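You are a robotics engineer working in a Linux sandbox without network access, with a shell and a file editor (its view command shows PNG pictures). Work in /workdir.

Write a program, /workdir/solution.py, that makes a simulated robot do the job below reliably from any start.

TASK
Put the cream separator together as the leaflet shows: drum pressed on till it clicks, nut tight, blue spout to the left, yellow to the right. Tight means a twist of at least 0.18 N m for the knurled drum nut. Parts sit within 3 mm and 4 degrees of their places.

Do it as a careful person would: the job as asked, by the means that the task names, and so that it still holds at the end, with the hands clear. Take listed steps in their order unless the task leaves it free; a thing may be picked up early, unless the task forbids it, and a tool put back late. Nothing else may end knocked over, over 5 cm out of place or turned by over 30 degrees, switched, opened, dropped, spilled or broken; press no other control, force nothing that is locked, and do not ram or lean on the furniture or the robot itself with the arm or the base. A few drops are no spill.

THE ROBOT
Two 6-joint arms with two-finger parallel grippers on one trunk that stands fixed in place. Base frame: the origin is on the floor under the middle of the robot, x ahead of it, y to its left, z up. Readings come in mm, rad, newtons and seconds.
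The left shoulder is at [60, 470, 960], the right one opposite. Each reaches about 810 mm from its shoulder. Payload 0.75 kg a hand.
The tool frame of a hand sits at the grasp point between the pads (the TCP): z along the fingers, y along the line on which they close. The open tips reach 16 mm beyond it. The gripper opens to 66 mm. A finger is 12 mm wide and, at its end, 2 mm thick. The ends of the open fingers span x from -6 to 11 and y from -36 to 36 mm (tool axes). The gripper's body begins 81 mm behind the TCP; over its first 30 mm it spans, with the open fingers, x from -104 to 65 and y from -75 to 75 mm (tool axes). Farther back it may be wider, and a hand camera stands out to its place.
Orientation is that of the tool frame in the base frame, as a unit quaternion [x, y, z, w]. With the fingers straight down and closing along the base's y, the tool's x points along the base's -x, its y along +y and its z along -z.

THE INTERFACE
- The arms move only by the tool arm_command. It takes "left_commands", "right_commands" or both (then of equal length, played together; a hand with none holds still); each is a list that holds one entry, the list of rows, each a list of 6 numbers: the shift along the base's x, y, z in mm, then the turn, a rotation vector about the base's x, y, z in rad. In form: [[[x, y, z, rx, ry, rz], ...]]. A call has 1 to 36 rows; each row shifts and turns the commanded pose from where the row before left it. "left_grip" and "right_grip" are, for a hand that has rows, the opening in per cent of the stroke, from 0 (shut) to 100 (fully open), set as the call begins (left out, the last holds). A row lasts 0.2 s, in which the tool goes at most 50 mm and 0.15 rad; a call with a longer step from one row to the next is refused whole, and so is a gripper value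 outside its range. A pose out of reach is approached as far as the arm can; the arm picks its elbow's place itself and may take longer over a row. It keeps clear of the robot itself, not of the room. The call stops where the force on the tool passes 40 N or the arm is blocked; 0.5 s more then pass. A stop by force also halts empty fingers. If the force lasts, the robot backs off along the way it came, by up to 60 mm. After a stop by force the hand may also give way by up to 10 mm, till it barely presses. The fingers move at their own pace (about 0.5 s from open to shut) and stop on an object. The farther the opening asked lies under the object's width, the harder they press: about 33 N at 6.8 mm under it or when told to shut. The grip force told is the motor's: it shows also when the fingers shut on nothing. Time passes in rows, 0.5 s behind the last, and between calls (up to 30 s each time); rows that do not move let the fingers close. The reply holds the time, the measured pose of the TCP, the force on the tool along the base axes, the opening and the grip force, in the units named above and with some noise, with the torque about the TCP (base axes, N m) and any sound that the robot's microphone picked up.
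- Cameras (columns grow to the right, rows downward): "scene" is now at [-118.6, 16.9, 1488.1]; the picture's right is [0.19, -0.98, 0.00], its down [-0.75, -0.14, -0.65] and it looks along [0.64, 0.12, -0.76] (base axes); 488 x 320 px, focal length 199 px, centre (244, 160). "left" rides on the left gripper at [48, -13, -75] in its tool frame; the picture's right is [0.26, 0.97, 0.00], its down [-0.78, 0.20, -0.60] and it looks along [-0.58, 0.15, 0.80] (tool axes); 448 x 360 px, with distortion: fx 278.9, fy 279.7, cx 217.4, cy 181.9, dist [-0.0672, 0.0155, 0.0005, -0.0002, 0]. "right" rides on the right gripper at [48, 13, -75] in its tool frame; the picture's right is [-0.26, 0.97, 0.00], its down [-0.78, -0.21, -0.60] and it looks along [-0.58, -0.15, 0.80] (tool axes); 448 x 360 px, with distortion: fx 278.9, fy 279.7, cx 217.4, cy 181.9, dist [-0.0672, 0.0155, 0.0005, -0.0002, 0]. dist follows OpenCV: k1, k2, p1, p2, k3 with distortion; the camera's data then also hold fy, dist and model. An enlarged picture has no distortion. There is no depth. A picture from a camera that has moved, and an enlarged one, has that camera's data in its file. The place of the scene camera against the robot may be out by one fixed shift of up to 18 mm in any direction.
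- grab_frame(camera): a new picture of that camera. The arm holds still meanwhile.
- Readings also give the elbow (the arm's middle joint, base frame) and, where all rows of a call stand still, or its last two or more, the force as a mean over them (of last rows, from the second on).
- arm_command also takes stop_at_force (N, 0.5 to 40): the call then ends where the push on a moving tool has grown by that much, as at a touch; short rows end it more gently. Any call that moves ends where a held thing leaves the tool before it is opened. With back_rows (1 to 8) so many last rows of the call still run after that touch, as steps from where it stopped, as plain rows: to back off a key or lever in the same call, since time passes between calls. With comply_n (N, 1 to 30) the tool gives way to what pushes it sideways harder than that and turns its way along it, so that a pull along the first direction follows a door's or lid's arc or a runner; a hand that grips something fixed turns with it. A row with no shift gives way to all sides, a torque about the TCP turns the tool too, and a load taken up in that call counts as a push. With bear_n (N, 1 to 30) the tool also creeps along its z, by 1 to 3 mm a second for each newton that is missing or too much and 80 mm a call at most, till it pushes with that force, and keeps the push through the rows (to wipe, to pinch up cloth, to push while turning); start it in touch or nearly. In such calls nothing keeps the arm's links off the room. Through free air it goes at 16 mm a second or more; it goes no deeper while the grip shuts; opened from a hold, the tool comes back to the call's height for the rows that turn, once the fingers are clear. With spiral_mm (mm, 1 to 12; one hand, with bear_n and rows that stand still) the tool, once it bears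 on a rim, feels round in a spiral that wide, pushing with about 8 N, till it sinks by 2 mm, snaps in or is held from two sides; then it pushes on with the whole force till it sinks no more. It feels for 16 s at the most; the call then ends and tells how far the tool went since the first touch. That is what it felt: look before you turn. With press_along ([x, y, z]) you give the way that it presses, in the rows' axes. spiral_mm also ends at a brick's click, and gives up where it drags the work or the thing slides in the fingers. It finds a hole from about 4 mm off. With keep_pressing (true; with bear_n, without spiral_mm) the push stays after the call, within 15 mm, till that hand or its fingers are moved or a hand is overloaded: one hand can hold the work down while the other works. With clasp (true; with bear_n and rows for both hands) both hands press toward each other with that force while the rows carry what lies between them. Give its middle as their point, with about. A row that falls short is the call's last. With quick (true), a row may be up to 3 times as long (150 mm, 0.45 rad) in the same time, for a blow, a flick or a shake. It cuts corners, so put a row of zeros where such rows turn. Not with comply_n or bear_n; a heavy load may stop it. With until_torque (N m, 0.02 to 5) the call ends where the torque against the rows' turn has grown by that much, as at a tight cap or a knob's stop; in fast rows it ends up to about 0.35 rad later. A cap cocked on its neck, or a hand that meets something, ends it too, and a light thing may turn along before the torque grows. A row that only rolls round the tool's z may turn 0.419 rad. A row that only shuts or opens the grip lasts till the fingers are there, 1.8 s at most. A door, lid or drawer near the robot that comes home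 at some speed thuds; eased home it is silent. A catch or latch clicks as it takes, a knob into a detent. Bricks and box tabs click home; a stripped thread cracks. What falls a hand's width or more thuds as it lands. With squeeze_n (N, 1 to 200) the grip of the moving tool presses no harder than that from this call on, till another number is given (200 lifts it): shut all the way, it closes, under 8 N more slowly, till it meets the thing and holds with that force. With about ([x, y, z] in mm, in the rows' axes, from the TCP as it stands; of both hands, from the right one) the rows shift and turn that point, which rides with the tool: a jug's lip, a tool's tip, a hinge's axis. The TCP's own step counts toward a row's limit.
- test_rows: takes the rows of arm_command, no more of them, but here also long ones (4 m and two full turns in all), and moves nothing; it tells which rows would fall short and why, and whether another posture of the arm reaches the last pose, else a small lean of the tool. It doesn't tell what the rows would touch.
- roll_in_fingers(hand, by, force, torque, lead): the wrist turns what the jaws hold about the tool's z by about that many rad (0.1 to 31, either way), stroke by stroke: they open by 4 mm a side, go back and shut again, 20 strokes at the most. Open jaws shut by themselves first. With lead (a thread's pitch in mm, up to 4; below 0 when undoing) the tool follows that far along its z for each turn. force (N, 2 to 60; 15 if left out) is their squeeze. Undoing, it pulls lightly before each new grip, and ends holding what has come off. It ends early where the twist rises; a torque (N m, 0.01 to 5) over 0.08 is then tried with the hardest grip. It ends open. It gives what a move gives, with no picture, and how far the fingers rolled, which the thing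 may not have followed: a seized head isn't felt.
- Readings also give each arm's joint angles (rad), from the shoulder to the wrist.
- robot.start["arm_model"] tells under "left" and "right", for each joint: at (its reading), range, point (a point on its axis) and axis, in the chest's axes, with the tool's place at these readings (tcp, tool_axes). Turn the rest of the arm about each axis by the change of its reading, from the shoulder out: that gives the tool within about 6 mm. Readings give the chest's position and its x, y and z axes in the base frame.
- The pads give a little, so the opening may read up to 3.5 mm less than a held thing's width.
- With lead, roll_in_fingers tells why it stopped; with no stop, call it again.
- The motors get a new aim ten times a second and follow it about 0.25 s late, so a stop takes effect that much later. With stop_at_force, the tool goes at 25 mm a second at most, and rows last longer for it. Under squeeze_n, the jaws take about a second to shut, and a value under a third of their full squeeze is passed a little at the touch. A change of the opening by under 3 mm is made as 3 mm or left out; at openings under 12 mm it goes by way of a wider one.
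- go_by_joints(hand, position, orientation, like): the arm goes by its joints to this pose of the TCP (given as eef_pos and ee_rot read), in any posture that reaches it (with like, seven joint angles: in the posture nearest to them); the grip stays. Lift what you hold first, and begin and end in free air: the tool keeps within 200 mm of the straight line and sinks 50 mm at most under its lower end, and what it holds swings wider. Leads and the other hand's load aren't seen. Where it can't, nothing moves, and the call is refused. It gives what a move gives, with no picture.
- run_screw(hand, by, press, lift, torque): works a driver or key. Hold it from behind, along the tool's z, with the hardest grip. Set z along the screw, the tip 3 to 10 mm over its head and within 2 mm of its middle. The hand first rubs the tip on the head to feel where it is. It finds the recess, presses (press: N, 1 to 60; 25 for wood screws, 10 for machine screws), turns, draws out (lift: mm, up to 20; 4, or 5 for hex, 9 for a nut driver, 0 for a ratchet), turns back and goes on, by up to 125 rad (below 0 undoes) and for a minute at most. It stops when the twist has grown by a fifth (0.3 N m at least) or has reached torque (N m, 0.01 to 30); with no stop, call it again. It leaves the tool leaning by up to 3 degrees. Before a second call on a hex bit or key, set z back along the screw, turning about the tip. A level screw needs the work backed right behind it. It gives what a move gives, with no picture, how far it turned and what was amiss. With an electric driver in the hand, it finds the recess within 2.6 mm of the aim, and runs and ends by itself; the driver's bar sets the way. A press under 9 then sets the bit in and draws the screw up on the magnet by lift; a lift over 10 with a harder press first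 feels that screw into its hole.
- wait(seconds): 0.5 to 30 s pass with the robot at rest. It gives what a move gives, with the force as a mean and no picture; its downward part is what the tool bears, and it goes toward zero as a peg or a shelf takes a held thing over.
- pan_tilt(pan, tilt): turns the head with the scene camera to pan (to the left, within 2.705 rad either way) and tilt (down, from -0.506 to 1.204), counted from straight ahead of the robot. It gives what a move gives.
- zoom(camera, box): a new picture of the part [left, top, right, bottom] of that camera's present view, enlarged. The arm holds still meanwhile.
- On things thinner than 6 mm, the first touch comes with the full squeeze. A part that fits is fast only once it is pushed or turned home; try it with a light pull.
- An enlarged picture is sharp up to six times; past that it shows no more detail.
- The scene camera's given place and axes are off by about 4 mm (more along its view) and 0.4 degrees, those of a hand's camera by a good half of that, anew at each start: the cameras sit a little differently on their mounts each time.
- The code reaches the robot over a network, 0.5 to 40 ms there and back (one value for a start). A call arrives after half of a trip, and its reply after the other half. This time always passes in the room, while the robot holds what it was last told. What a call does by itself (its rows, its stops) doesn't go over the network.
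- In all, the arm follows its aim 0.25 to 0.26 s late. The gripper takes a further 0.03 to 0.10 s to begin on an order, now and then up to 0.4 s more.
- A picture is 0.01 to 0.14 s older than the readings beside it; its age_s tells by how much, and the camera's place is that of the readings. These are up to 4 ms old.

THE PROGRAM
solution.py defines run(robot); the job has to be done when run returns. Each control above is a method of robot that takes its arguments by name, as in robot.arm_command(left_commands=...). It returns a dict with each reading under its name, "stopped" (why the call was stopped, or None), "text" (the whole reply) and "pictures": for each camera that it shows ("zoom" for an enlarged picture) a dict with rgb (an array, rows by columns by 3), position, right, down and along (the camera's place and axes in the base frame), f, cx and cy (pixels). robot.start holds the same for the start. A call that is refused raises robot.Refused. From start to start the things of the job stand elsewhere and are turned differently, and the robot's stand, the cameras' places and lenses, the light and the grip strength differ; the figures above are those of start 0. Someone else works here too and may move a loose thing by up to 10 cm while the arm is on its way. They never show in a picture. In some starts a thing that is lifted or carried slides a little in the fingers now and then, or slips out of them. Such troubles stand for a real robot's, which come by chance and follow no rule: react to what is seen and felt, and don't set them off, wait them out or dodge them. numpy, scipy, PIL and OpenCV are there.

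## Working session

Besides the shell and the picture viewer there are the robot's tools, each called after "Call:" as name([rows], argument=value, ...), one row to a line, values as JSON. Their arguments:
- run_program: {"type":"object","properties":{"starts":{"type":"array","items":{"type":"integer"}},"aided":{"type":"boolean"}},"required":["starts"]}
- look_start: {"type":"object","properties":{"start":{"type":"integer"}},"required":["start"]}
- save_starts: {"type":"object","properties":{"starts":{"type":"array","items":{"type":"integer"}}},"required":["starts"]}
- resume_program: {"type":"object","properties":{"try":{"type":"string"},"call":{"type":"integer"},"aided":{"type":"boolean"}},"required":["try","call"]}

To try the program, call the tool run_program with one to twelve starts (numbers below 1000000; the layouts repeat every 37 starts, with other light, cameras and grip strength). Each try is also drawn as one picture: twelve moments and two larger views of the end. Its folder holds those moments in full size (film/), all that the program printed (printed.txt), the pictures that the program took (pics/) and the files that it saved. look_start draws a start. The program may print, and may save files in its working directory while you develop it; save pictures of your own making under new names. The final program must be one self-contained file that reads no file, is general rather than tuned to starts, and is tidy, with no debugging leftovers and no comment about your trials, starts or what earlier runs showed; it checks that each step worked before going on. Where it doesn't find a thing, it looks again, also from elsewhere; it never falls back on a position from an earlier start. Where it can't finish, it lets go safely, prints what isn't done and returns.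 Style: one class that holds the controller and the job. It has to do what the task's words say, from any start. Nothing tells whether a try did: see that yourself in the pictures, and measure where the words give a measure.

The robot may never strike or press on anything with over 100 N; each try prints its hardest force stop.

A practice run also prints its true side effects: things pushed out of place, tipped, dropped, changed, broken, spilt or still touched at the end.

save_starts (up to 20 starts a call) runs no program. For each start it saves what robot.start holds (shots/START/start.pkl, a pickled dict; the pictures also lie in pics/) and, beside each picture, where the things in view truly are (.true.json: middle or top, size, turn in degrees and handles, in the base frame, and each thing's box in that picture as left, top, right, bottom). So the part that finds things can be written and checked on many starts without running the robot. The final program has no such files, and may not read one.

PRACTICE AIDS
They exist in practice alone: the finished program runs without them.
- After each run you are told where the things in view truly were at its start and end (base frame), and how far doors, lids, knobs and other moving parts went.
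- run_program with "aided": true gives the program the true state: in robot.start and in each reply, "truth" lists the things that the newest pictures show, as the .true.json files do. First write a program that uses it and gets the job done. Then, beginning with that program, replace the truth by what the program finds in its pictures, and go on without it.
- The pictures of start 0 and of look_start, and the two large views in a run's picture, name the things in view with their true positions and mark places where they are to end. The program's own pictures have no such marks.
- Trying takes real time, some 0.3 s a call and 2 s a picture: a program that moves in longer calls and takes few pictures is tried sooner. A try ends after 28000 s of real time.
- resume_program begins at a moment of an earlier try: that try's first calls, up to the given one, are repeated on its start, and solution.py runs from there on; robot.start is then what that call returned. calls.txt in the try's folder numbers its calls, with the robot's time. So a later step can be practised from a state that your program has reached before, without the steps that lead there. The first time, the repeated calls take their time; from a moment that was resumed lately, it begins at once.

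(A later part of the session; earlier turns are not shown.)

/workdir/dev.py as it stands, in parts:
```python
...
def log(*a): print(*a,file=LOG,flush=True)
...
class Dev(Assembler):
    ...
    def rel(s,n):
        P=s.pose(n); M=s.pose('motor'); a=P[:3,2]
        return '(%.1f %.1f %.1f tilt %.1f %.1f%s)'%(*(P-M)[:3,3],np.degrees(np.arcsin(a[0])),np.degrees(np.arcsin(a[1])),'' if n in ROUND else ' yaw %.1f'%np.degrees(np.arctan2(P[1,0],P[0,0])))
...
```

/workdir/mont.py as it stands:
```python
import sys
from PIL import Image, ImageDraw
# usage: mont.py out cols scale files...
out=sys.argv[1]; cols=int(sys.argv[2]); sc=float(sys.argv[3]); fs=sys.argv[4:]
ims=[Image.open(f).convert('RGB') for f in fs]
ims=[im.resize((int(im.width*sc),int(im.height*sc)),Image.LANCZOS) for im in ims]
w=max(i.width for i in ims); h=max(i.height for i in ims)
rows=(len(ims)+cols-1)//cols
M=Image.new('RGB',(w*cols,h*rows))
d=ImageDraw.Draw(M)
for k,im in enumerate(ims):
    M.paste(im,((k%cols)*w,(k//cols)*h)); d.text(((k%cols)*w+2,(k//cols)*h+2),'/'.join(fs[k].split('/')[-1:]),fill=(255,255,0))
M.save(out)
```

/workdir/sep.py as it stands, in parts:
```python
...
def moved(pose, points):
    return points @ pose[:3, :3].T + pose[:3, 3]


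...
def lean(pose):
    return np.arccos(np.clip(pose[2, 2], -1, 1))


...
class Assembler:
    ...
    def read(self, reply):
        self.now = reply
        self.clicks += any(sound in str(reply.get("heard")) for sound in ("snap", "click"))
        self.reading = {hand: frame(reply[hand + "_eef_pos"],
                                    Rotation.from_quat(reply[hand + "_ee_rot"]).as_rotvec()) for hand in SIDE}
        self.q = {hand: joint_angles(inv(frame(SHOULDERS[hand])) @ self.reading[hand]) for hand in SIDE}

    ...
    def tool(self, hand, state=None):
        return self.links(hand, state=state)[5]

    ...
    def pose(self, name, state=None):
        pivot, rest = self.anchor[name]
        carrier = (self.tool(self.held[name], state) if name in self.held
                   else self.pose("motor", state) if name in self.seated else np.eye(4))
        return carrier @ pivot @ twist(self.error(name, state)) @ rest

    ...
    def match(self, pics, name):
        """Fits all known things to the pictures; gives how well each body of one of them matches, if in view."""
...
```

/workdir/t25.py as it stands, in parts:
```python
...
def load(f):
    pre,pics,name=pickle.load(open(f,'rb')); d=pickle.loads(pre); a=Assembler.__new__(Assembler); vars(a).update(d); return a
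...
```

```bash
cd /workdir && grep -E "STROKE|HEADING|HOLD_DOWN|^   !|CHECKPOINT tighten" runs/045_start99/log.txt | cut -c1-200 | head -70
```

```text
   !70 arm_command None heard: snap
CHECKPOINT tighten call 231
STROKE ((3, 12), 8, 0) 0.09 h173.2 rel 324 z936 motor [515.0, -125.0] -90 helper [-1  0 18] [-11.1  37.1 130.1]
STROKE ((3, 12), 8, 0) 0.11 h172.9 rel 293 z936 motor [515.0, -125.0] -90 helper [ 0  1 20] [-11.1  37.2 130. ]
STROKE ((0, 15), 8, 0) 0.07 h172.8 rel 229 z936 motor [515.0, -125.0] -90 helper [ 0  0 19] [-11.3  37.1 130. ]
   !290 arm_command stopped in row 1 (right hand): the held thing left the tool; the commanded pose is now the measured one stopped in row 1 (right hand): the held thing left the tool; the commanded p
STROKE ((0, 15), 8, 0) 0.04 h172.2 rel 173 z936 motor [515.0, -125.0] -90 helper [-5  5  1] [-11.5  37.3 131.1]
STROKE ((0, 15), 8, 0) 0.07 h172.0 rel 99 z935 motor [515.0, -125.0] -90 helper [-1  0  0] [-11.   36.9 131.9]
STROKE ((0, 15), 8, 0) 0.05 h171.7 rel 48 z935 motor [515.0, -125.0] -90 helper [-1  0  0] [-11.   36.9 131.7]
STROKE ((0, 15), 8, 0) 0.11 h172.3 rel 340 z935 motor [515.0, -125.0] -90 helper [0 0 1] [-11.   36.9 131.6]
STROKE ((0, 15), 8, 0) 0.06 h171.1 rel 288 z934 motor [515.0, -125.0] -90 helper [1 0 0] [-11.1  36.6 131. ]
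STROKE ((0, 15), 8, 0) 0.07 h171.0 rel 230 z934 motor [515.0, -125.0] -90 helper [1 0 0] [-11.3  36.6 130.9]
STROKE ((0, 15), 8, 0) 0.12 h171.4 rel 151 z934 motor [515.0, -125.0] -90 helper [1 0 1] [-11.3  36.6 130.8]
STROKE ((0, 15), 8, 0) 0.07 h170.1 rel 59 z933 motor [515.0, -125.0] -90 helper [0 0 0] [-11.3  36.5 130.6]
STROKE ((0, 15), 8, 0) 0.12 h169.7 rel 335 z933 motor [515.0, -125.0] -90 helper [0 0 0] [-11.3  36.5 130.6]
STROKE ((0, 15), 8, 0) 0.07 h169.9 rel 259 z933 motor [515.0, -125.0] -90 helper [0 0 1] [-11.4  36.7 130.5]
STROKE ((0, 15), 8, 0) 0.06 h169.1 rel 185 z932 motor [515.0, -125.0] -90 helper [1 0 1] [-11.7  36.6 130.5]
STROKE ((0, 15), 8, 0) 0.08 h168.5 rel 92 z932 motor [515.0, -125.0] -90 helper [0 1 1] [-11.7  36.6 130.5]
STROKE ((0, 15), 8, 0) 0.03 h168.2 rel 1 z931 motor [515.0, -125.0] -90 helper [0 0 1] [-11.5  36.4 130.6]
   !411 arm_command stopped in row 1 (right hand): the held thing left the tool; the commanded pose is now the measured one stopped in row 1 (right hand): the held thing left the tool; the commanded p
STROKE ((0, 15), 8, 0) 0.07 h167.9 rel 273 z931 motor [515.0, -125.0] -90 helper [-1  0 -1] [-11.3  36.3 130.5]
STROKE ((0, 15), 8, 0) 0.07 h167.5 rel 198 z931 motor [515.0, -125.0] -90 helper [ 0 -1  0] [-11.5  36.3 130.5]
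STROKE ((0, 15), 8, 0) 0.06 h166.9 rel 127 z930 motor [515.0, -125.0] -90 helper [ 0  0 -1] [-11.5  36.2 130.5]
STROKE ((0, 15), 8, 0) 0.08 h166.5 rel 66 z930 motor [516.0, -125.0] -90 helper [-1  0  0] [-11.5  36.2 130.5]
STROKE ((0, 15), 8, 0) 0.07 h166.2 rel 9 z930 motor [516.0, -125.0] -90 helper [ 0 -1  1] [-11.6  36.2 130.5]
STROKE ((0, 15), 8, 0) 0.07 h166.1 rel 318 z929 motor [516.0, -125.0] -90 helper [1 0 0] [-11.8  36.1 130.5]
STROKE ((0, 15), 8, 0) 0.07 h165.8 rel 244 z929 motor [516.0, -125.0] -90 helper [1 0 0] [-11.9  36.2 130.5]
   !474 arm_command stopped in row 1 (right hand): the held thing left the tool; the commanded pose is now the measured one stopped in row 1 (right hand): the held thing left the tool; the commanded p
STROKE ((0, 15), 8, 0) 0.09 h165.4 rel 155 z929 motor [516.0, -125.0] -90 helper [-1 -1  0] [-11.8  36.2 130.5]
STROKE ((0, 15), 8, 0) 0.07 h164.9 rel 93 z928 motor [516.0, -125.0] -90 helper [0 0 0] [-12.1  36.1 130.5]
STROKE ((0, 15), 8, 0) 0.09 h164.6 rel 10 z928 motor [516.0, -125.0] -90 helper [-1  1  0] [-12.   36.  130.5]
STROKE (range(4, 11, 2), 200, 2) 0.12 h164.3 rel 338 z928 motor [516.0, -125.0] -90 helper [0 0 0] [-11.9  36.1 130.5]
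STROKE ((0, 15), 8, 0) 0.08 h163.9 rel 276 z927 motor [516.0, -125.0] -90 helper [1 0 0] [-12.   36.  130.5]
STROKE (range(4, 11, 2), 200, 2) 0.13 h163.8 rel 246 z927 motor [516.0, -125.0] -90 helper [ 0 -1  0] [-11.9  36.  130.5]
STROKE ((0, 15), 8, 0) 0.06 h163.6 rel 187 z927 motor [516.0, -125.0] -90 helper [0 0 0] [-12.   35.9 130.5]
STROKE (range(4, 11, 2), 200, 2) 0.18 h163.4 rel 156 z927 motor [516.0, -125.0] -90 helper [ 0  0 -1] [-12.   35.8 130.5]
STROKE ((0, 15), 8, 0) 0.05 h163.2 rel 100 z927 motor [516.0, -124.0] -90 helper [-1  0 -1] [-12.2  35.7 130.5]
STROKE (range(4, 11, 2), 200, 2) 0.17 h163.2 rel 66 z926 motor [516.0, -124.0] -90 helper [0 0 0] [-12.   35.9 130.6]
STROKE ((0, 15), 8, 0) 0.05 h162.9 rel 19 z926 motor [516.0, -124.0] -90 helper [0 0 0] [-12.1  35.8 130.5]
STROKE (range(4, 11, 2), 200, 2) 0.31 h163.0 rel 12 z926 motor [516.0, -124.0] -90 helper [-1  1  0] [-12.   35.9 130.5]
STROKE (range(4, 11, 2), 200, 2) 0.24 h162.8 rel 11 z926 motor [516.0, -124.0] -90 helper [-2  0  0] [-12.   36.  130.5]
STROKE ((0, 15), 8, 0) 0.12 h162.8 rel 12 z926 motor [517.0, -127.0] -93 helper [1 0 0] [-12.3  35.1 131.6]
STROKE (range(4, 11, 2), 200, 2) 0.19 h162.8 rel 11 z926 motor [518.0, -128.0] -94 helper [ 0 -1  0] [-11.7  35.9 132.2]
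STROKE ((0, 15), 8, 0) 0.12 h162.8 rel 11 z926 motor [519.0, -130.0] -96 helper [ 1 -2  0] [-11.2  36.2 132.6]
STROKE (range(4, 11, 2), 200, 2) 0.32 h163.0 rel 11 z926 motor [519.0, -130.0] -96 helper [-1  0  0] [-12.   37.  132.7]
STROKE (range(4, 11, 2), 200, 2) 0.31 h162.9 rel 11 z926 motor [520.0, -132.0] -98 helper [ 0 -2  0] [-11.6  37.6 133.2]
HEADING -2.9
```

```bash
cd /workdir && grep -n -E "PLAN stopper" runs/045_start85/log.txt; awk '/PLAN stopper/{c++} c>=1' runs/045_start85/log.txt | tail -n 70 | cut -c1-210
```

```text
30:PLAN stopper left w44 tilt 55->55 final True cost 6.5 3.3s
439:PLAN stopper left w44 tilt 55->55 final True cost 6.6 0.4s
723:PLAN stopper left w44 tilt 55->55 final True cost 6.6 0.5s
750:PLAN stopper None
756:PLAN stopper None
  951 drive l 1 miss [1.1 0.0 0.7|-0.2 -0.1 0.2] F [-1  0 -1] w3.0 
  952 drive l 1 miss [0.6 0.0 0.7|-0.1 -0.1 -0.0] F [-4  3 -2] w3.0 
  954 grip l 30 -> 30.0 f0.0
  955 drive l 6 miss [-0.3 -1.4 3.4|-0.4 -0.6 -0.3] F [ 6 -7  2] w30.0 
 0960 match bowl q0.72 S:mot37,bow73/199 L:bow75/177 R:bow66/167 S:hol42,bow76/137 R:bow71/159 (1.6 -0.9 200.3 tilt 0.1 0.1) err[0.7 0.1 0.3] tt0
TRANSFER bowl True [1.02 0.28 0.14 0.  ]
TRUE bowl [  1.  -1. 200.] yaw -20.0 tilt 0 foot [200. 284.] motor [516.0, -27.0, 820.0] -90.0
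PLAN bowl right w4 tilt 45->45 final True cost 1.4 0.1s
CHECKPOINT bow966 call 967
  968 drive l 6 miss [-0.0 -0.1 1.5|0.2 -0.6 -0.1] F [3 1 2] w30.0 
  969 grip r 30 -> 30.0 f0.0
  970 drive r 9 miss [-0.2 0.6 -1.0|-0.1 0.2 0.2] F [8 5 1] w30.0 
 0971 match bowl q0.85 R:bow85/116 (1.6 -0.9 200.3 tilt 0.2 -0.1) err[ 0.7 -0.   0.3] tt0
  972 drive r 4 miss [-0.9 -0.3 0.7|0.2 0.0 0.2] F [-7 -5 -2] w30.0 
 0973 match bowl q0.78 R:bow78/82 (1.6 -0.8 200.3 tilt 0.2 -0.0) err[0.7 0.2 0.3] tt0
  974 drive r 3 miss [-0.7 -0.1 0.3|0.1 -0.0 0.2] F [-8 -5 -2] w30.0 
 0975 match bowl q0.77 R:bow77/70 (1.6 -0.8 200.3 tilt 0.2 0.1) err[0.7 0.2 0.3] tt0
  976 grip l 66 -> 66.1 f0.1
  977 drive l 3 miss [2.1 0.5 3.2|0.1 -0.5 0.1] F [-8  4 -2] w66.1 
  979 grip r 0 -> 3.8 f32.6
 0984 match bowl q0.66 S:mot41,bow74/382 L:bow48/163 R:bow73/34 S:hol39,bow71/278 L:bow53/153 (2.5 1.2 200.4 tilt 0.1 -0.0) err[0.5 0.2 0.4] tt0
  985 drive r 1 miss [0.4 0.8 -0.5|-0.1 -0.1 -0.0] F [8 6 1] w3.8 {'learn': False}
  986 drive r 1 miss [1.3 -0.6 0.3|-0.2 -0.1 -0.1] F [9 6 2] w3.8 
  987 drive r 1 miss [1.2 -0.7 0.4|-0.1 -0.2 -0.2] F [9 4 2] w3.8 
  988 drive r 1 miss [0.7 -0.5 0.5|-0.0 -0.4 0.0] F [10  6  2] w3.8 
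  989 drive r 1 miss [0.6 -0.3 0.7|-0.0 -0.4 0.1] F [ 0 -1  1] w3.8 
 0994 match bowl q0.65 S:mot42,bow74/384 L:bow45/167 R:bow67/32 S:hol40,bow72/289 L:bow53/159 (0.2 0.3 200.6 tilt -0.2 -0.2) err[ 0.   0.2 -0.4] tt1
  995 drive r 1 miss [-0.8 -0.3 0.0|0.1 0.1 -0.2] F [-7 -6  0] w3.8 
  996 drive r 1 miss [-0.7 -0.0 -0.0|0.0 0.1 0.0] F [-9 -5 -1] w3.8 
  997 drive r 1 miss [-0.7 0.1 0.1|-0.1 0.2 0.0] F [-9 -5 -1] w3.8 
  999 grip r 30 -> 29.6 f0.1
  1000 drive r 5 miss [-1.4 0.8 -1.1|0.3 0.5 0.1] F [-9 -6 -4] w29.6 
 1005 match bowl q0.73 S:bow77/401 L:bow61/191 R:bow80/84 S:hol40,bow78/286 L:bow67/183 (-0.9 -0.7 200.2 tilt 0.1 -0.2) err[0.2 0.2 0.2] tt0
TRANSFER bowl True [1.14 0.19 0.17 0.  ]
TRUE bowl [ -1.  -1. 200.] yaw -21.0 tilt 0 foot [200. 284.] motor [516.0, -27.0, 820.0] -90.0
PLAN stopper left w44 tilt 55->55 final True cost 6.6 0.5s
CHECKPOINT sto1011 call 1012
  1013 drive r 6 miss [-0.2 -1.2 -0.1|0.1 -0.1 -0.3] F [2 0 2] w29.6 
  1014 grip l 64 -> 66.1 f0.1
  1015 drive l 3 miss [0.1 0.1 4.2|0.3 -0.4 -0.0] F [0 0 1] w66.1 
 1016 match stopper q0.99/0.73 L:sto99/23,sto73/80 (87.2 114.7 -0.5 tilt -0.0 0.2 yaw 43.2) err[ 0.2  0.9 -0.4] tt0
  1017 drive l 5 miss [1.8 3.0 2.5|0.2 -0.5 0.3] F [-7  4  2] w66.1 
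 1018 match stopper q0.98/0.46 L:sto98/26,sto46/74 (87.0 114.6 -0.8 tilt 0.0 0.2 yaw 43.2) err[ 0.1  0.8 -0.7] tt0
 1018b match stopper q0.98/0.58 L:sto98/28,sto58/68 (87.5 114.1 -1.7 tilt 0.3 -0.6 yaw 41.3) err[ 0.7 -0.4 -1.6] tt0
  1019 drive l 3 miss [-0.2 1.6 -0.1|0.2 -0.0 0.3] F [-7  4  1] w66.1 
 1020 match stopper q0.98/0.80 L:sto98/30,sto80/86 (87.1 114.5 -0.9 tilt 0.1 0.2 yaw 43.2) err[ 0.2  0.7 -0.8] tt0
  1021 drive l 1 miss [0.2 0.5 1.0|-0.2 0.1 0.1] F [-8  4  1] w66.1 
  1023 grip l 0 -> 0.0 f25.2
 1023 TAKE False
  1025 grip l 64 -> 63.8 f0.0
  1026 drive l 6 miss [-0.6 -1.4 -2.0|-0.0 -0.2 -0.1] F [ 8 -4 -2] w63.8 
TRANSFER stopper False 
TRUE stopper [145.   33.  -46.1] yaw -89.0 tilt 98 foot [-12.  23.] motor [516.0, -27.0, 820.0] -90.0
 1032 ASTRAY ['stopper'] []
  1033 drive l 3 miss [-0.2 -1.8 0.4|-0.4 -0.0 -0.3] F [2 1 2] w63.8 
 1039 ASTRAY ['stopper'] []
 1039 find stopper 0.0 1s  
  1040 grip l 66 -> 63.8 f0.0
  1041 drive l 3 miss [0.4 -0.9 0.3|-0.1 0.0 0.1] F [-4  6 -2] w63.8 
 1042 match motor q0.85 L:mot85/74 (0.0 0.0 0.0 tilt -0.0 -0.0) err[ 0.  -0.   0.2] tt0
 1042 find stopper 1.9 1s (91.8 33.6 13.7 tilt 81.1 0.9 yaw 90.7) err[-1.8  1.4 -0.3] tt98
  1043 drive l 3 miss [0.3 0.6 0.0|-0.0 0.1 -0.5] F [3 0 3] w63.8 
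PLAN stopper None
  1050 grip l 66 -> 63.8 f0.0
  1051 drive l 3 miss [0.5 1.2 0.8|-0.2 0.1 -0.0] F [-4  6 -3] w63.8 
 1052 match motor q0.87 L:mot87/74 (0.0 0.0 0.0 tilt -0.0 -0.0) err[ 0.  -0.   0.2] tt0
 1052 find stopper 1.9 1s (91.9 34.1 15.6 tilt 80.0 0.5 yaw 90.6) err[-1.8  1.6  0.6] tt98
  1053 drive l 3 miss [1.1 1.6 2.0|0.0 0.4 -0.2] F [4 0 2] w63.8 
PLAN stopper None
END calls 1053 real 2371s sim 1207s cpu 136s {'wait': (16, 17), 'pan_tilt': (1, 1), 'zoom': (421, 168), 'arm_command': (549, 1894), 'grab_frame': (66, 31)}
```

```bash
cd /workdir && ls runs/045_start85/ov | grep -E "^10(1|2)" ; python mont.py v/a.png 3 1 runs/045_start85/ov/1016_left.jpg runs/045_start85/ov/1018b_left.jpg runs/045_start85/ov/1020_left.jpg; grep -h "PLAN stopper" runs/04[0-5]_*/log.txt | awk '{print $4}' | sort | uniq -c; for d in runs/04[0-5]_*; do grep -B3 -A0 "TAKE False" $d/log.txt | sed "s|^|$d |" | tail -n 2; done | cut -c1-200
```

```text
1016.pkl
1016_left.jpg
1018.pkl
1018_left.jpg
1018b.pkl
1018b_left.jpg
1020.pkl
1020_left.jpg
     23 
     71 w12
     88 w44
      6 w9
runs/041_start69   89 grip l 0 -> 27.5 f2.6
runs/041_start69  89 TAKE False
runs/045_start85   1023 grip l 0 -> 0.0 f25.2
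runs/045_start85  1023 TAKE False
```

View /workdir/v/a.png

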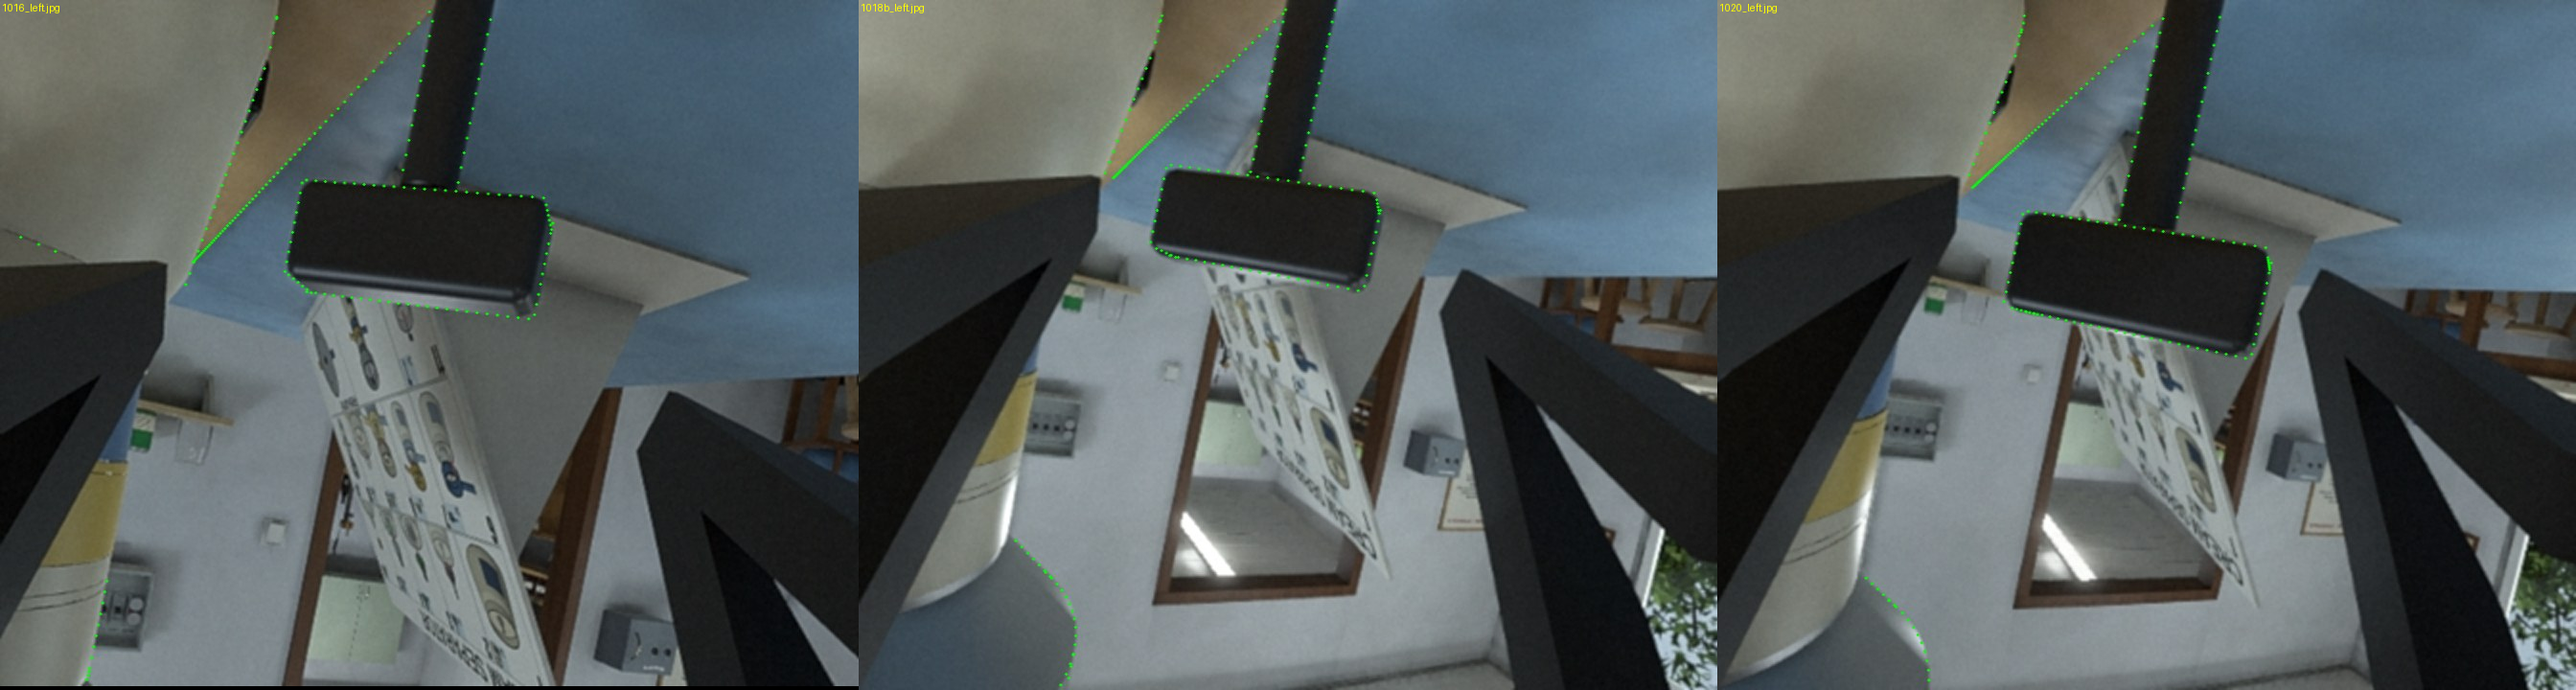

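```bash
cd /workdir && cat > t45.py <<'E'
from t25 import *
d='runs/045_start85'
a=load(d+'/ov/1020.pkl'); R={e[0]:e for e in pickle.load(open(d+'/rec.pkl','rb'))}
S=a.pose('stopper'); print(S.round(2))
for n in range(1019,1027):
    e=R[n]
    if 'left_eef_pos' not in e[3] : continue
    a.read(e[3]); T=a.tool('left'); h=moved(inv(T)@S,np.array([[0,0,96],[21.7,0,96],[-21.7,0,96],[0,0,0]]))
    print(n,e[1],{k:v for k,v in e[2].items() if 'commands' not in k},h.round(1).tolist(),e[3]['left_gripper_width'],e[3]['left_contact_force'],e[3].get('heard'),e[3]['t'])
print(a.move)
E
OMP_NUM_THREADS=1 python t45.py; grep -n "stopper" runs/045_start85/log.txt | head -8 | cut -c1-200; cat runs/045_start85/calls.txt | sed -n 1019,1026p | cut -c1-200; ls runs/045_start85 | head -40
```

```text
[[  0.73  -0.68   0.   600.71]
 [  0.68   0.73   0.    90.74]
 [ -0.    -0.     1.   757.2 ]
 [  0.     0.     0.     1.  ]]
1019 arm_command {} [[2.4, -0.4, 9.2], [7.7, 19.3, 1.8], [-2.8, -20.1, 16.6], [80.9, -0.6, 64.5]] 66.1 [-7.3, 3.7, 1.3] None 1156.9
1021 arm_command {} [[5.2, -0.7, 8.4], [10.4, 19.0, 0.9], [0.0, -20.4, 16.0], [83.9, -0.4, 63.5]] 66.1 [-7.7, 3.8, 1.3] None 1157.9
1022 arm_command {} [[5.2, -0.2, 8.2], [10.4, 19.4, 0.6], [-0.1, -19.8, 15.9], [83.7, 0.2, 63.4]] 66.1 [-5.4, 2.2, 0.3] None 1158.6
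1023 arm_command {'left_grip': 0.0, 'squeeze_n': 200} [[5.7, -2.0, 8.4], [11.0, 17.7, 0.9], [0.4, -21.6, 15.9], [84.3, -2.1, 63.6]] 0.0 [2.3, -0.6, -0.1] None 1160.2
1024 arm_command {} [[5.9, -1.8, 8.4], [11.2, 17.8, 0.9], [0.5, -21.5, 15.9], [84.5, -2.1, 63.5]] 0.0 [-2.8, 1.3, -0.6] None 1160.9
1025 arm_command {'left_grip': 96.96969696969697, 'squeeze_n': 200} [[5.9, -2.0, 8.5], [11.3, 17.7, 1.0], [0.6, -21.6, 15.9], [84.5, -2.3, 63.6]] 63.8 [0.3, 0.5, -0.1] None 1162.4
1026 arm_command {} [[4.8, -0.9, 51.4], [10.2, 18.7, 43.9], [-0.5, -20.6, 58.8], [83.5, -1.6, 106.4]] 63.8 [8.0, -3.5, -2.1] None 1164.2
None
15: 10 find stopper 4.0 7s (87.1 113.9 -0.1 tilt -0.1 0.0 yaw 42.9) err[ 0.  -0.1 -0. ] tt0
30:PLAN stopper left w44 tilt 55->55 final True cost 6.5 3.3s
433: 559 ASTRAY ['float', 'stopper'] [('flo', np.float64(0.27), 83), ('sto', np.float64(0.16), 45), ('sto', np.float64(0.16), 26)]
434: 565 ASTRAY ['float', 'stopper'] [('flo', np.float64(0.26), 83), ('sto', np.float64(0.16), 45), ('sto', np.float64(0.16), 26)]
436: 565 find stopper 4.1 1s (87.3 114.5 -0.1 tilt -0.0 0.0 yaw 43.0) err[ 0.3  0.6 -0. ] tt0
439:PLAN stopper left w44 tilt 55->55 final True cost 6.6 0.4s
723:PLAN stopper left w44 tilt 55->55 final True cost 6.6 0.5s
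728: 1016 match stopper q0.99/0.73 L:sto99/23,sto73/80 (87.2 114.7 -0.5 tilt -0.0 0.2 yaw 43.2) err[ 0.2  0.9 -0.4] tt0
1019 1156.9 s arm_command
1020 1156.9 s grab_frame
1021 1157.9 s arm_command
1022 1158.6 s arm_command
1023 1160.2 s arm_command
1024 1160.9 s arm_command
1025 1162.4 s arm_command
1026 1164.2 s arm_command
calls.txt
ck_blu578.pkl
ck_blu612.pkl
ck_bow883.pkl
ck_bow901.pkl
ck_bow966.pkl
ck_cha718.pkl
ck_con93.pkl
ck_cov144.pkl
ck_dru36.pkl
ck_flo773.pkl
ck_flo803.pkl
ck_flo842.pkl
ck_nut202.pkl
ck_sto1011.pkl
ck_tighten.pkl
ck_yel666.pkl
film
film.png
log.txt
ov
pics
printed.txt
rec.pkl
solution.py
```

```bash
cd /workdir && cat t32.py | head -30; cat > t46.py <<'E'
from t25 import *
import glob,re
from multiprocessing import Pool
def one(d):
    out=[]
    try: R={e[0]:e for e in pickle.load(open(d+'/rec.pkl','rb'))}
    except Exception: return out
    L=open(d+'/log.txt').read().split('\n')
    for i,l in enumerate(L):
        m=re.match(r'CHECKPOINT sto\d+ call (\d+)',l)
        if not m: continue
        last=None; pl=[x for x in L[:i] if x.startswith('PLAN stopper')][-1]
        for k in L[i:]:
            mm=re.match(r' (\d+b*) match stopper',k)
            if mm: last=mm.group(1)
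            g=re.match(r'  (\d+) grip (.) 0 -> ([\d.]+)',k)
            if k.startswith('TRANSFER'): break
            if g:
                a=load(f'{d}/ov/{last}.pkl'); n=int(g.group(1)); a.read(R[n-1][3]); h='left' if g.group(2)=='l' else 'right'
                S=a.pose('stopper'); rel=inv(a.tool(h))@S
                ang=np.degrees(np.arccos(min(1,abs(rel[1,0]))))
                res=[x for x in L[i:] if x.startswith('TRANSFER')][:1]
                out.append(f"{d[5:]} L{int(d.split('start')[1])%37} {pl[13:60]} ang {ang:.0f} handle {moved(rel,np.array([0,0,96.])).round(0)} w{g.group(3)} lean {np.degrees(lean(S)):.0f} at {(S-a.pose('motor'))[:2,3].round()} {res[0][17:22] if res else ''}")
                break
    return out
with Pool(8) as p:
    for o in p.map(one,sorted(glob.glob('runs/04[0-5]_*'))):
        for l in o: print(l)
E
OMP_NUM_THREADS=1 python t46.py | sort -k4,4 -k12,12n; nproc
```

```text
from t25 import *
import glob
def loadck(f):
    d,plain,n,truth=pickle.load(open(f,'rb')); a=Assembler.__new__(Assembler); vars(a).update(d); a.plain=plain; return a
def show(m):
    if m is None: return print(None)
    f=lambda T:np.degrees(np.arccos(-T[2,2]))
    print(m.hand,'w',m.kind.width,'tilt %.0f %.0f'%(f(m.start@m.tool),f(m.goal@m.hold)),'final',m.final,'cost %.1f'%m.cost,'goal yaw %.0f'%np.degrees(yaw(m.goal)),m.goal[:3,3].round())
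if __name__=='__main__':
  for f in sorted(glob.glob('runs/043_start94/ck_sto*.pkl')):
    a=loadck(f); print(f,a.pose('stopper')[:3,3].round(),np.degrees(yaw(a.pose('stopper'))).round(),a.pose('motor')[:3,3].round()); show(a.plan('stopper',DIRECT))
    g=Assembler.goals
    a.goals=lambda n:[(p,c) for p,c in g(a,n) if c==0]
    show(a.plan('stopper',DIRECT))
    t=a.terrain(without='stopper')
    for p,c in g(a,'stopper')[:18]:
        e=a.terminal('stopper',p,0,t); print(np.degrees(yaw(p)).round(),e.costs.min((1,2)).round(1),end=' ')
2multiprocessing.pool.RemoteTraceback: 
"""
Traceback (most recent call last):
  File "/workdir/t46.py", line 19, in one
    a=load(f'{d}/ov/{last}.pkl'); n=int(g.group(1)); a.read(R[n-1][3]); h='left' if g.group(2)=='l' else 'right'
                                                     ~~~~~~^^^^^^^^^^^
  File "/workdir/sep.py", line 583, in read
    self.reading = {hand: frame(reply[hand + "_eef_pos"],
                                ~~~~~^^^^^^^^^^^^^^^^^^^
KeyError: 'left_eef_pos'
"""

The above exception was the direct cause of the following exception:

Traceback (most recent call last):
  File "/workdir/t46.py", line 27, in <module>
    for o in p.map(one,sorted(glob.glob('runs/04[0-5]_*'))):
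             ~~~~~^^^^^^^^^^^^^^^^^^^^^^^^^^^^^^^^^^^^^^^^^
KeyError: 'left_eef_pos'
```

```bash
cd /workdir && sed -i "s/a.read(R\[n-1\]\[3\])/a.read([R[j][3] for j in range(n-1,n-9,-1) if 'left_eef_pos' in R[j][3]][0])/; s/Pool(8)/Pool(2)/" t46.py && OMP_NUM_THREADS=1 python t46.py | sort -k4,4 -k12,12n | cut -c1-170 | sed 's/final //; s/_start/ /'
```

```text
040 43 L6 left w12 tilt 50->50 False cost 13.6 1.7s ang 90 handle [ 3. -0. 13.] w10.9 lean 1 at [113. 137.] True 
040 44 L7 left w12 tilt 40->40 False cost 10.8 1.6s ang 90 handle [5. 0. 9.] w10.8 lean 0 at [ 31. 115.] True 
040 45 L8 left w12 tilt 25->25 False cost 10.8 1.6s ang 90 handle [ 3. -1.  7.] w10.8 lean 0 at [ 54. 122.] True 
040 45 L8 right w12 tilt 55->55 True cost 2.1 0.3s ang 90 handle [ 2. -0.  8.] w10.8 lean 0 at [-99. 179.] True 
041 50 L13 right w12 tilt 55->55 True cost 2.4 0.4s ang 90 handle [ 4. -0.  8.] w10.9 lean 0 at [-117.   90.] True 
041 52 L15 left w12 tilt 45->45 False cost 14.0 1.6s ang 82 handle [3. 0. 8.] w11.0 lean 0 at [126.  73.] True 
041 52 L15 right w12 tilt 60->60 True cost 2.6 0.3s ang 90 handle [ 5. -1.  8.] w11.0 lean 3 at [-120.  -55.] True 
041 55 L18 left w12 tilt 65->65 True cost 3.4 0.3s ang 90 handle [ 5. -1.  7.] w10.9 lean 0 at [108. 128.] True 
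041 64 L27 left w12 tilt 65->65 True cost 5.1 0.4s ang 82 handle [ 3. -0.  8.] w11.0 lean 0 at [131.  79.] True 
043 72 L35 right w12 tilt 80->80 True cost 11.8 1.8s ang 78 handle [ 2.  3. 26.] w10.9 lean 0 at [121.  -8.] True 
043 73 L36 left w12 tilt 65->65 True cost 5.9 0.3s ang 90 handle [4. 0. 7.] w10.8 lean 0 at [130. 166.] True 
043 75 L1 right w12 tilt 40->40 True cost 1.1 0.3s ang 90 handle [ 4. -0.  7.] w10.9 lean 0 at [-142.  270.] True 
043 77 L3 left w12 tilt 80->80 True cost 8.3 0.3s ang 90 handle [ 2. -0. 22.] w10.9 lean 2 at [120. 143.] True 
043 95 L21 left w12 tilt 65->65 True cost 7.2 0.3s ang 74 handle [4. 0. 9.] w10.9 lean 0 at [131. 152.] True 
043 95 L21 right w12 tilt 65->65 True cost 2.5 0.3s ang 90 handle [ 4. -0.  8.] w10.9 lean 0 at [ 2. -1.] True 
044 105 L31 right w12 tilt 60->60 True cost 12.1 2.8s ang 42 handle [2. 1. 7.] w10.8 lean 0 at [127. -59.] True 
044 108 L34 right w12 tilt 45->45 False cost 21.5 3.0 ang 50 handle [ 3. -0. 12.] w10.8 lean 0 at [127.  31.] True 
044 108 L34 right w12 tilt 50->50 True cost 2.1 0.5s ang 90 handle [3. 0. 7.] w10.8 lean 0 at [-168.  -27.] True 
044 120 L9 left w12 tilt 65->65 True cost 5.0 0.4s ang 90 handle [3. 1. 8.] w10.9 lean 1 at [ 65. 163.] True 
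044 90 L16 right w12 tilt 65->65 False cost 20.4 1.9 ang 66 handle [ 2. -0.  7.] w10.9 lean 0 at [105. -79.] True 
044 93 L19 left w12 tilt 65->65 True cost 8.1 0.4s ang 74 handle [ 2. -1.  8.] w10.9 lean 0 at [ 98. 152.] True 
044 96 L22 left w12 tilt 60->60 False cost 23.1 2.0s ang 58 handle [ 3. -0. 12.] w10.7 lean 0 at [137.  -1.] True 
044 96 L22 left w12 tilt 60->60 True cost 2.5 0.4s ang 90 handle [ 4. -0.  9.] w10.7 lean 1 at [-15. 206.] True 
044 98 L24 left w12 tilt 60->60 True cost 4.1 0.4s ang 82 handle [ 4. -1.  8.] w10.9 lean 0 at [ 80. 118.] True 
045 76 L2 right w12 tilt 65->65 True cost 19.4 2.5s ang 42 handle [-2. 10. 20.] w11.0 lean 0 at [110. -43.] True 
045 81 L7 left w12 tilt 45->45 False cost 10.9 6.0s ang 90 handle [3. 0. 7.] w10.8 lean 0 at [ 32. 114.] True 
045 82 L8 left w12 tilt 25->25 False cost 11.0 3.7s ang 90 handle [4. 1. 8.] w10.9 lean 0 at [ 54. 122.] True 
045 82 L8 right w12 tilt 55->55 True cost 2.2 0.3s ang 90 handle [5. 0. 8.] w10.9 lean 0 at [-90. 184.] True 
045 86 L12 left w12 tilt 65->65 True cost 8.0 0.6s ang 66 handle [ 4. -0.  8.] w10.9 lean 0 at [ 55. 119.] True 
045 87 L13 right w12 tilt 60->60 True cost 2.5 0.4s ang 90 handle [3. 0. 6.] w10.8 lean 0 at [-119.   90.] True 
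045 89 L15 left w12 tilt 45->45 False cost 14.2 6.3s ang 82 handle [3. 0. 8.] w10.9 lean 0 at [126.  73.] True 
045 89 L15 right w12 tilt 60->60 True cost 2.6 0.4s ang 90 handle [3. 0. 8.] w10.9 lean 0 at [-191. -178.] True 
040 41 L4 left w44 tilt 55->55 True cost 5.2 0.3s ang 12 handle [3. 0. 9.] w44.1 lean 3 at [129.  93.] True 
040 43 L6 right w44 tilt 65->65 True cost 3.6 0.3s ang 0 handle [ 2. -0.  7.] w43.2 lean 2 at [-145.   62.] True 
040 44 L7 right w44 tilt 45->45 True cost 1.5 0.3s ang 0 handle [3. 0. 9.] w42.8 lean 0 at [-44. 182.] False
040 44 L7 right w44 tilt 50->50 True cost 1.7 0.3s ang 0 handle [5. 0. 9.] w42.8 lean 2 at [-44. 183.] False
040 44 L7 right w44 tilt 55->55 True cost 3.3 0.2s ang 0 handle [ 4. -1.  7.] w42.8 lean 1 at [-42. 182.] True 
040 48 L11 left w44 tilt 55->55 True cost 6.6 0.3s ang 25 handle [ 5. -0.  7.] w43.8 lean 2 at [ 84. 120.] True 
041 50 L13 left w44 tilt 30->30 False cost 11.6 1.7s ang 0 handle [4. 0. 8.] w42.9 lean 0 at [ 39. 117.] True 
041 60 L23 left w44 tilt 55->55 True cost 5.3 0.3s ang 14 handle [4. 1. 7.] w44.2 lean 1 at [129. 140.] True 
041 63 L26 left w44 tilt 70->70 True cost 5.9 0.4s ang 1 handle [ 3. -0. 12.] w43.6 lean 1 at [109. 150.] True 
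041 65 L28 left w44 tilt 40->40 False cost 15.1 2.0s ang 14 handle [ 4. -1. 12.] w44.3 lean 0 at [ 13. 136.] True 
041 65 L28 right w44 tilt 55->55 True cost 2.6 0.3s ang 3 handle [ 3. -0. 10.] w42.9 lean 3 at [-194.  -25.] True 
041 65 L28 right w44 tilt 58->60 True cost 2.2 0.4s ang 0 handle [ 5.  1. 10.] w42.9 lean 5 at [-3. -5.] True 
041 66 L29 left w44 tilt 69->70 True cost 8.1 0.4s ang 14 handle [ 4. -1. 12.] w44.2 lean 1 at [110. 173.] False
041 69 L32 left w44 tilt 55->55 True cost 3.0 0.3s ang 0 handle [3. 0. 9.] w43.2 lean 3 at [ 90. 129.] False
041 69 L32 left w44 tilt 65->65 True cost 3.8 0.4s ang 0 handle [3. 1. 8.] w42.9 lean 0 at [ 89. 133.] True 
043 102 L28 left w44 tilt 45->45 False cost 15.2 1.6s ang 14 handle [ 4.  0. 13.] w44.3 lean 0 at [ 13. 137.] True 
043 102 L28 right w44 tilt 55->55 True cost 2.7 0.3s ang 0 handle [5. 1. 9.] w42.8 lean 0 at [-190.  -86.] True 
043 103 L29 left w44 tilt 65->65 True cost 7.1 0.6s ang 14 handle [ 4. -0.  8.] w44.3 lean 0 at [110. 174.] True 
043 104 L30 left w44 tilt 55->55 False cost 14.3 1.6s ang 14 handle [ 2. -0.  8.] w44.2 lean 0 at [128. 137.] True 
043 104 L30 right w44 tilt 35->35 True cost 1.0 0.3s ang 0 handle [4. 1. 9.] w42.9 lean 0 at [-170.  237.] True 
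043 70 L33 left w44 tilt 50->50 False cost 18.4 1.5s ang 0 handle [ 4.  0. 13.] w42.9 lean 0 at [123. 128.] True 
043 70 L33 right w44 tilt 55->55 True cost 2.7 0.3s ang 0 handle [ 4. -0.  8.] w42.9 lean 0 at [-166.  -91.] True 
043 79 L5 left w44 tilt 65->65 False cost 20.1 2.1s ang 14 handle [ 4. -0. 13.] w44.3 lean 0 at [108. 125.] True 
043 79 L5 right w44 tilt 45->45 True cost 1.4 0.3s ang 0 handle [4. 1. 7.] w42.8 lean 0 at [-70. 179.] True 
043 94 L20 left w44 tilt 65->65 True cost 15.6 1.9s ang 0 handle [ 4. -0.  8.] w43.0 lean 0 at [ 12. 183.] True 
044 84 L10 right w44 tilt 70->70 True cost 7.9 0.5s ang 14 handle [ 3. -1. 13.] w44.2 lean 0 at [  64. -107.] True 
044 88 L14 left w44 tilt 50->50 False cost 17.6 2.3s ang 25 handle [ 5. -0.  9.] w43.4 lean 0 at [137.  63.] True 
044 88 L14 right w44 tilt 60->60 True cost 3.1 0.4s ang 0 handle [3. 1. 8.] w42.8 lean 0 at [-115.  -57.] True 
044 90 L16 left w44 tilt 50->50 True cost 2.5 0.4s ang 1 handle [3. 1. 8.] w42.9 lean 0 at [-118.  -63.] True 
044 91 L17 left w44 tilt 43->50 True cost 2.8 0.5s ang 0 handle [ 3.  1. 14.] w43.0 lean 93 at [-193.   30.] True 
045 74 L0 left w44 tilt 50->50 False cost 14.0 1.9s ang 0 handle [ 2. -0.  8.] w42.9 lean 0 at [129.  81.] True 
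045 74 L0 left w44 tilt 65->65 True cost 3.6 0.4s ang 0 handle [ 5. -0.  9.] w42.9 lean 0 at [-196.   60.] True 
045 78 L4 left w44 tilt 55->55 True cost 5.2 0.4s ang 13 handle [ 2. -1.  9.] w44.1 lean 1 at [131.  90.] True 
045 81 L7 right w44 tilt 45->45 True cost 1.8 0.4s ang 0 handle [ 5. -1.  8.] w42.9 lean 0 at [-66. 152.] True 
045 85 L11 left w44 tilt 55->55 True cost 6.6 0.5s ang 25 handle [ 5. -0.  8.] w0.0 lean 0 at [ 87. 115.] False
045 87 L13 left w44 tilt 30->30 False cost 11.5 5.7s ang 0 handle [3. 1. 8.] w43.0 lean 0 at [ 39. 117.] True 
045 88 L14 left w44 tilt 50->50 False cost 17.5 3.0s ang 14 handle [ 2.  0. 12.] w44.0 lean 0 at [135.  63.] True 
045 88 L14 right w44 tilt 60->60 True cost 3.1 0.6s ang 0 handle [ 3. -0.  8.] w42.8 lean 0 at [-167. -180.] True 
045 99 L25 right w44 tilt 35->35 True cost 1.1 0.5s ang 0 handle [3. 0. 7.] w42.8 lean 0 at [-3. -2.] True 
045 99 L25 right w44 tilt 45->45 True cost 2.9 0.5s ang 0 handle [ 3.  1. 13.] w43.0 lean 90 at [ 16. 172.] True 
043 75 L1 left w9 tilt 32->68 False cost 23.9 3.0s ang 60 handle [-54.   0. -11.] w8.8 lean 80 at [ 29. 128.] True 
044 91 L17 left w9 tilt 42->42 False cost 20.4 4.0s ang 0 handle [-26.   0.  44.] w8.5 lean 93 at [142. 178.] True 
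```

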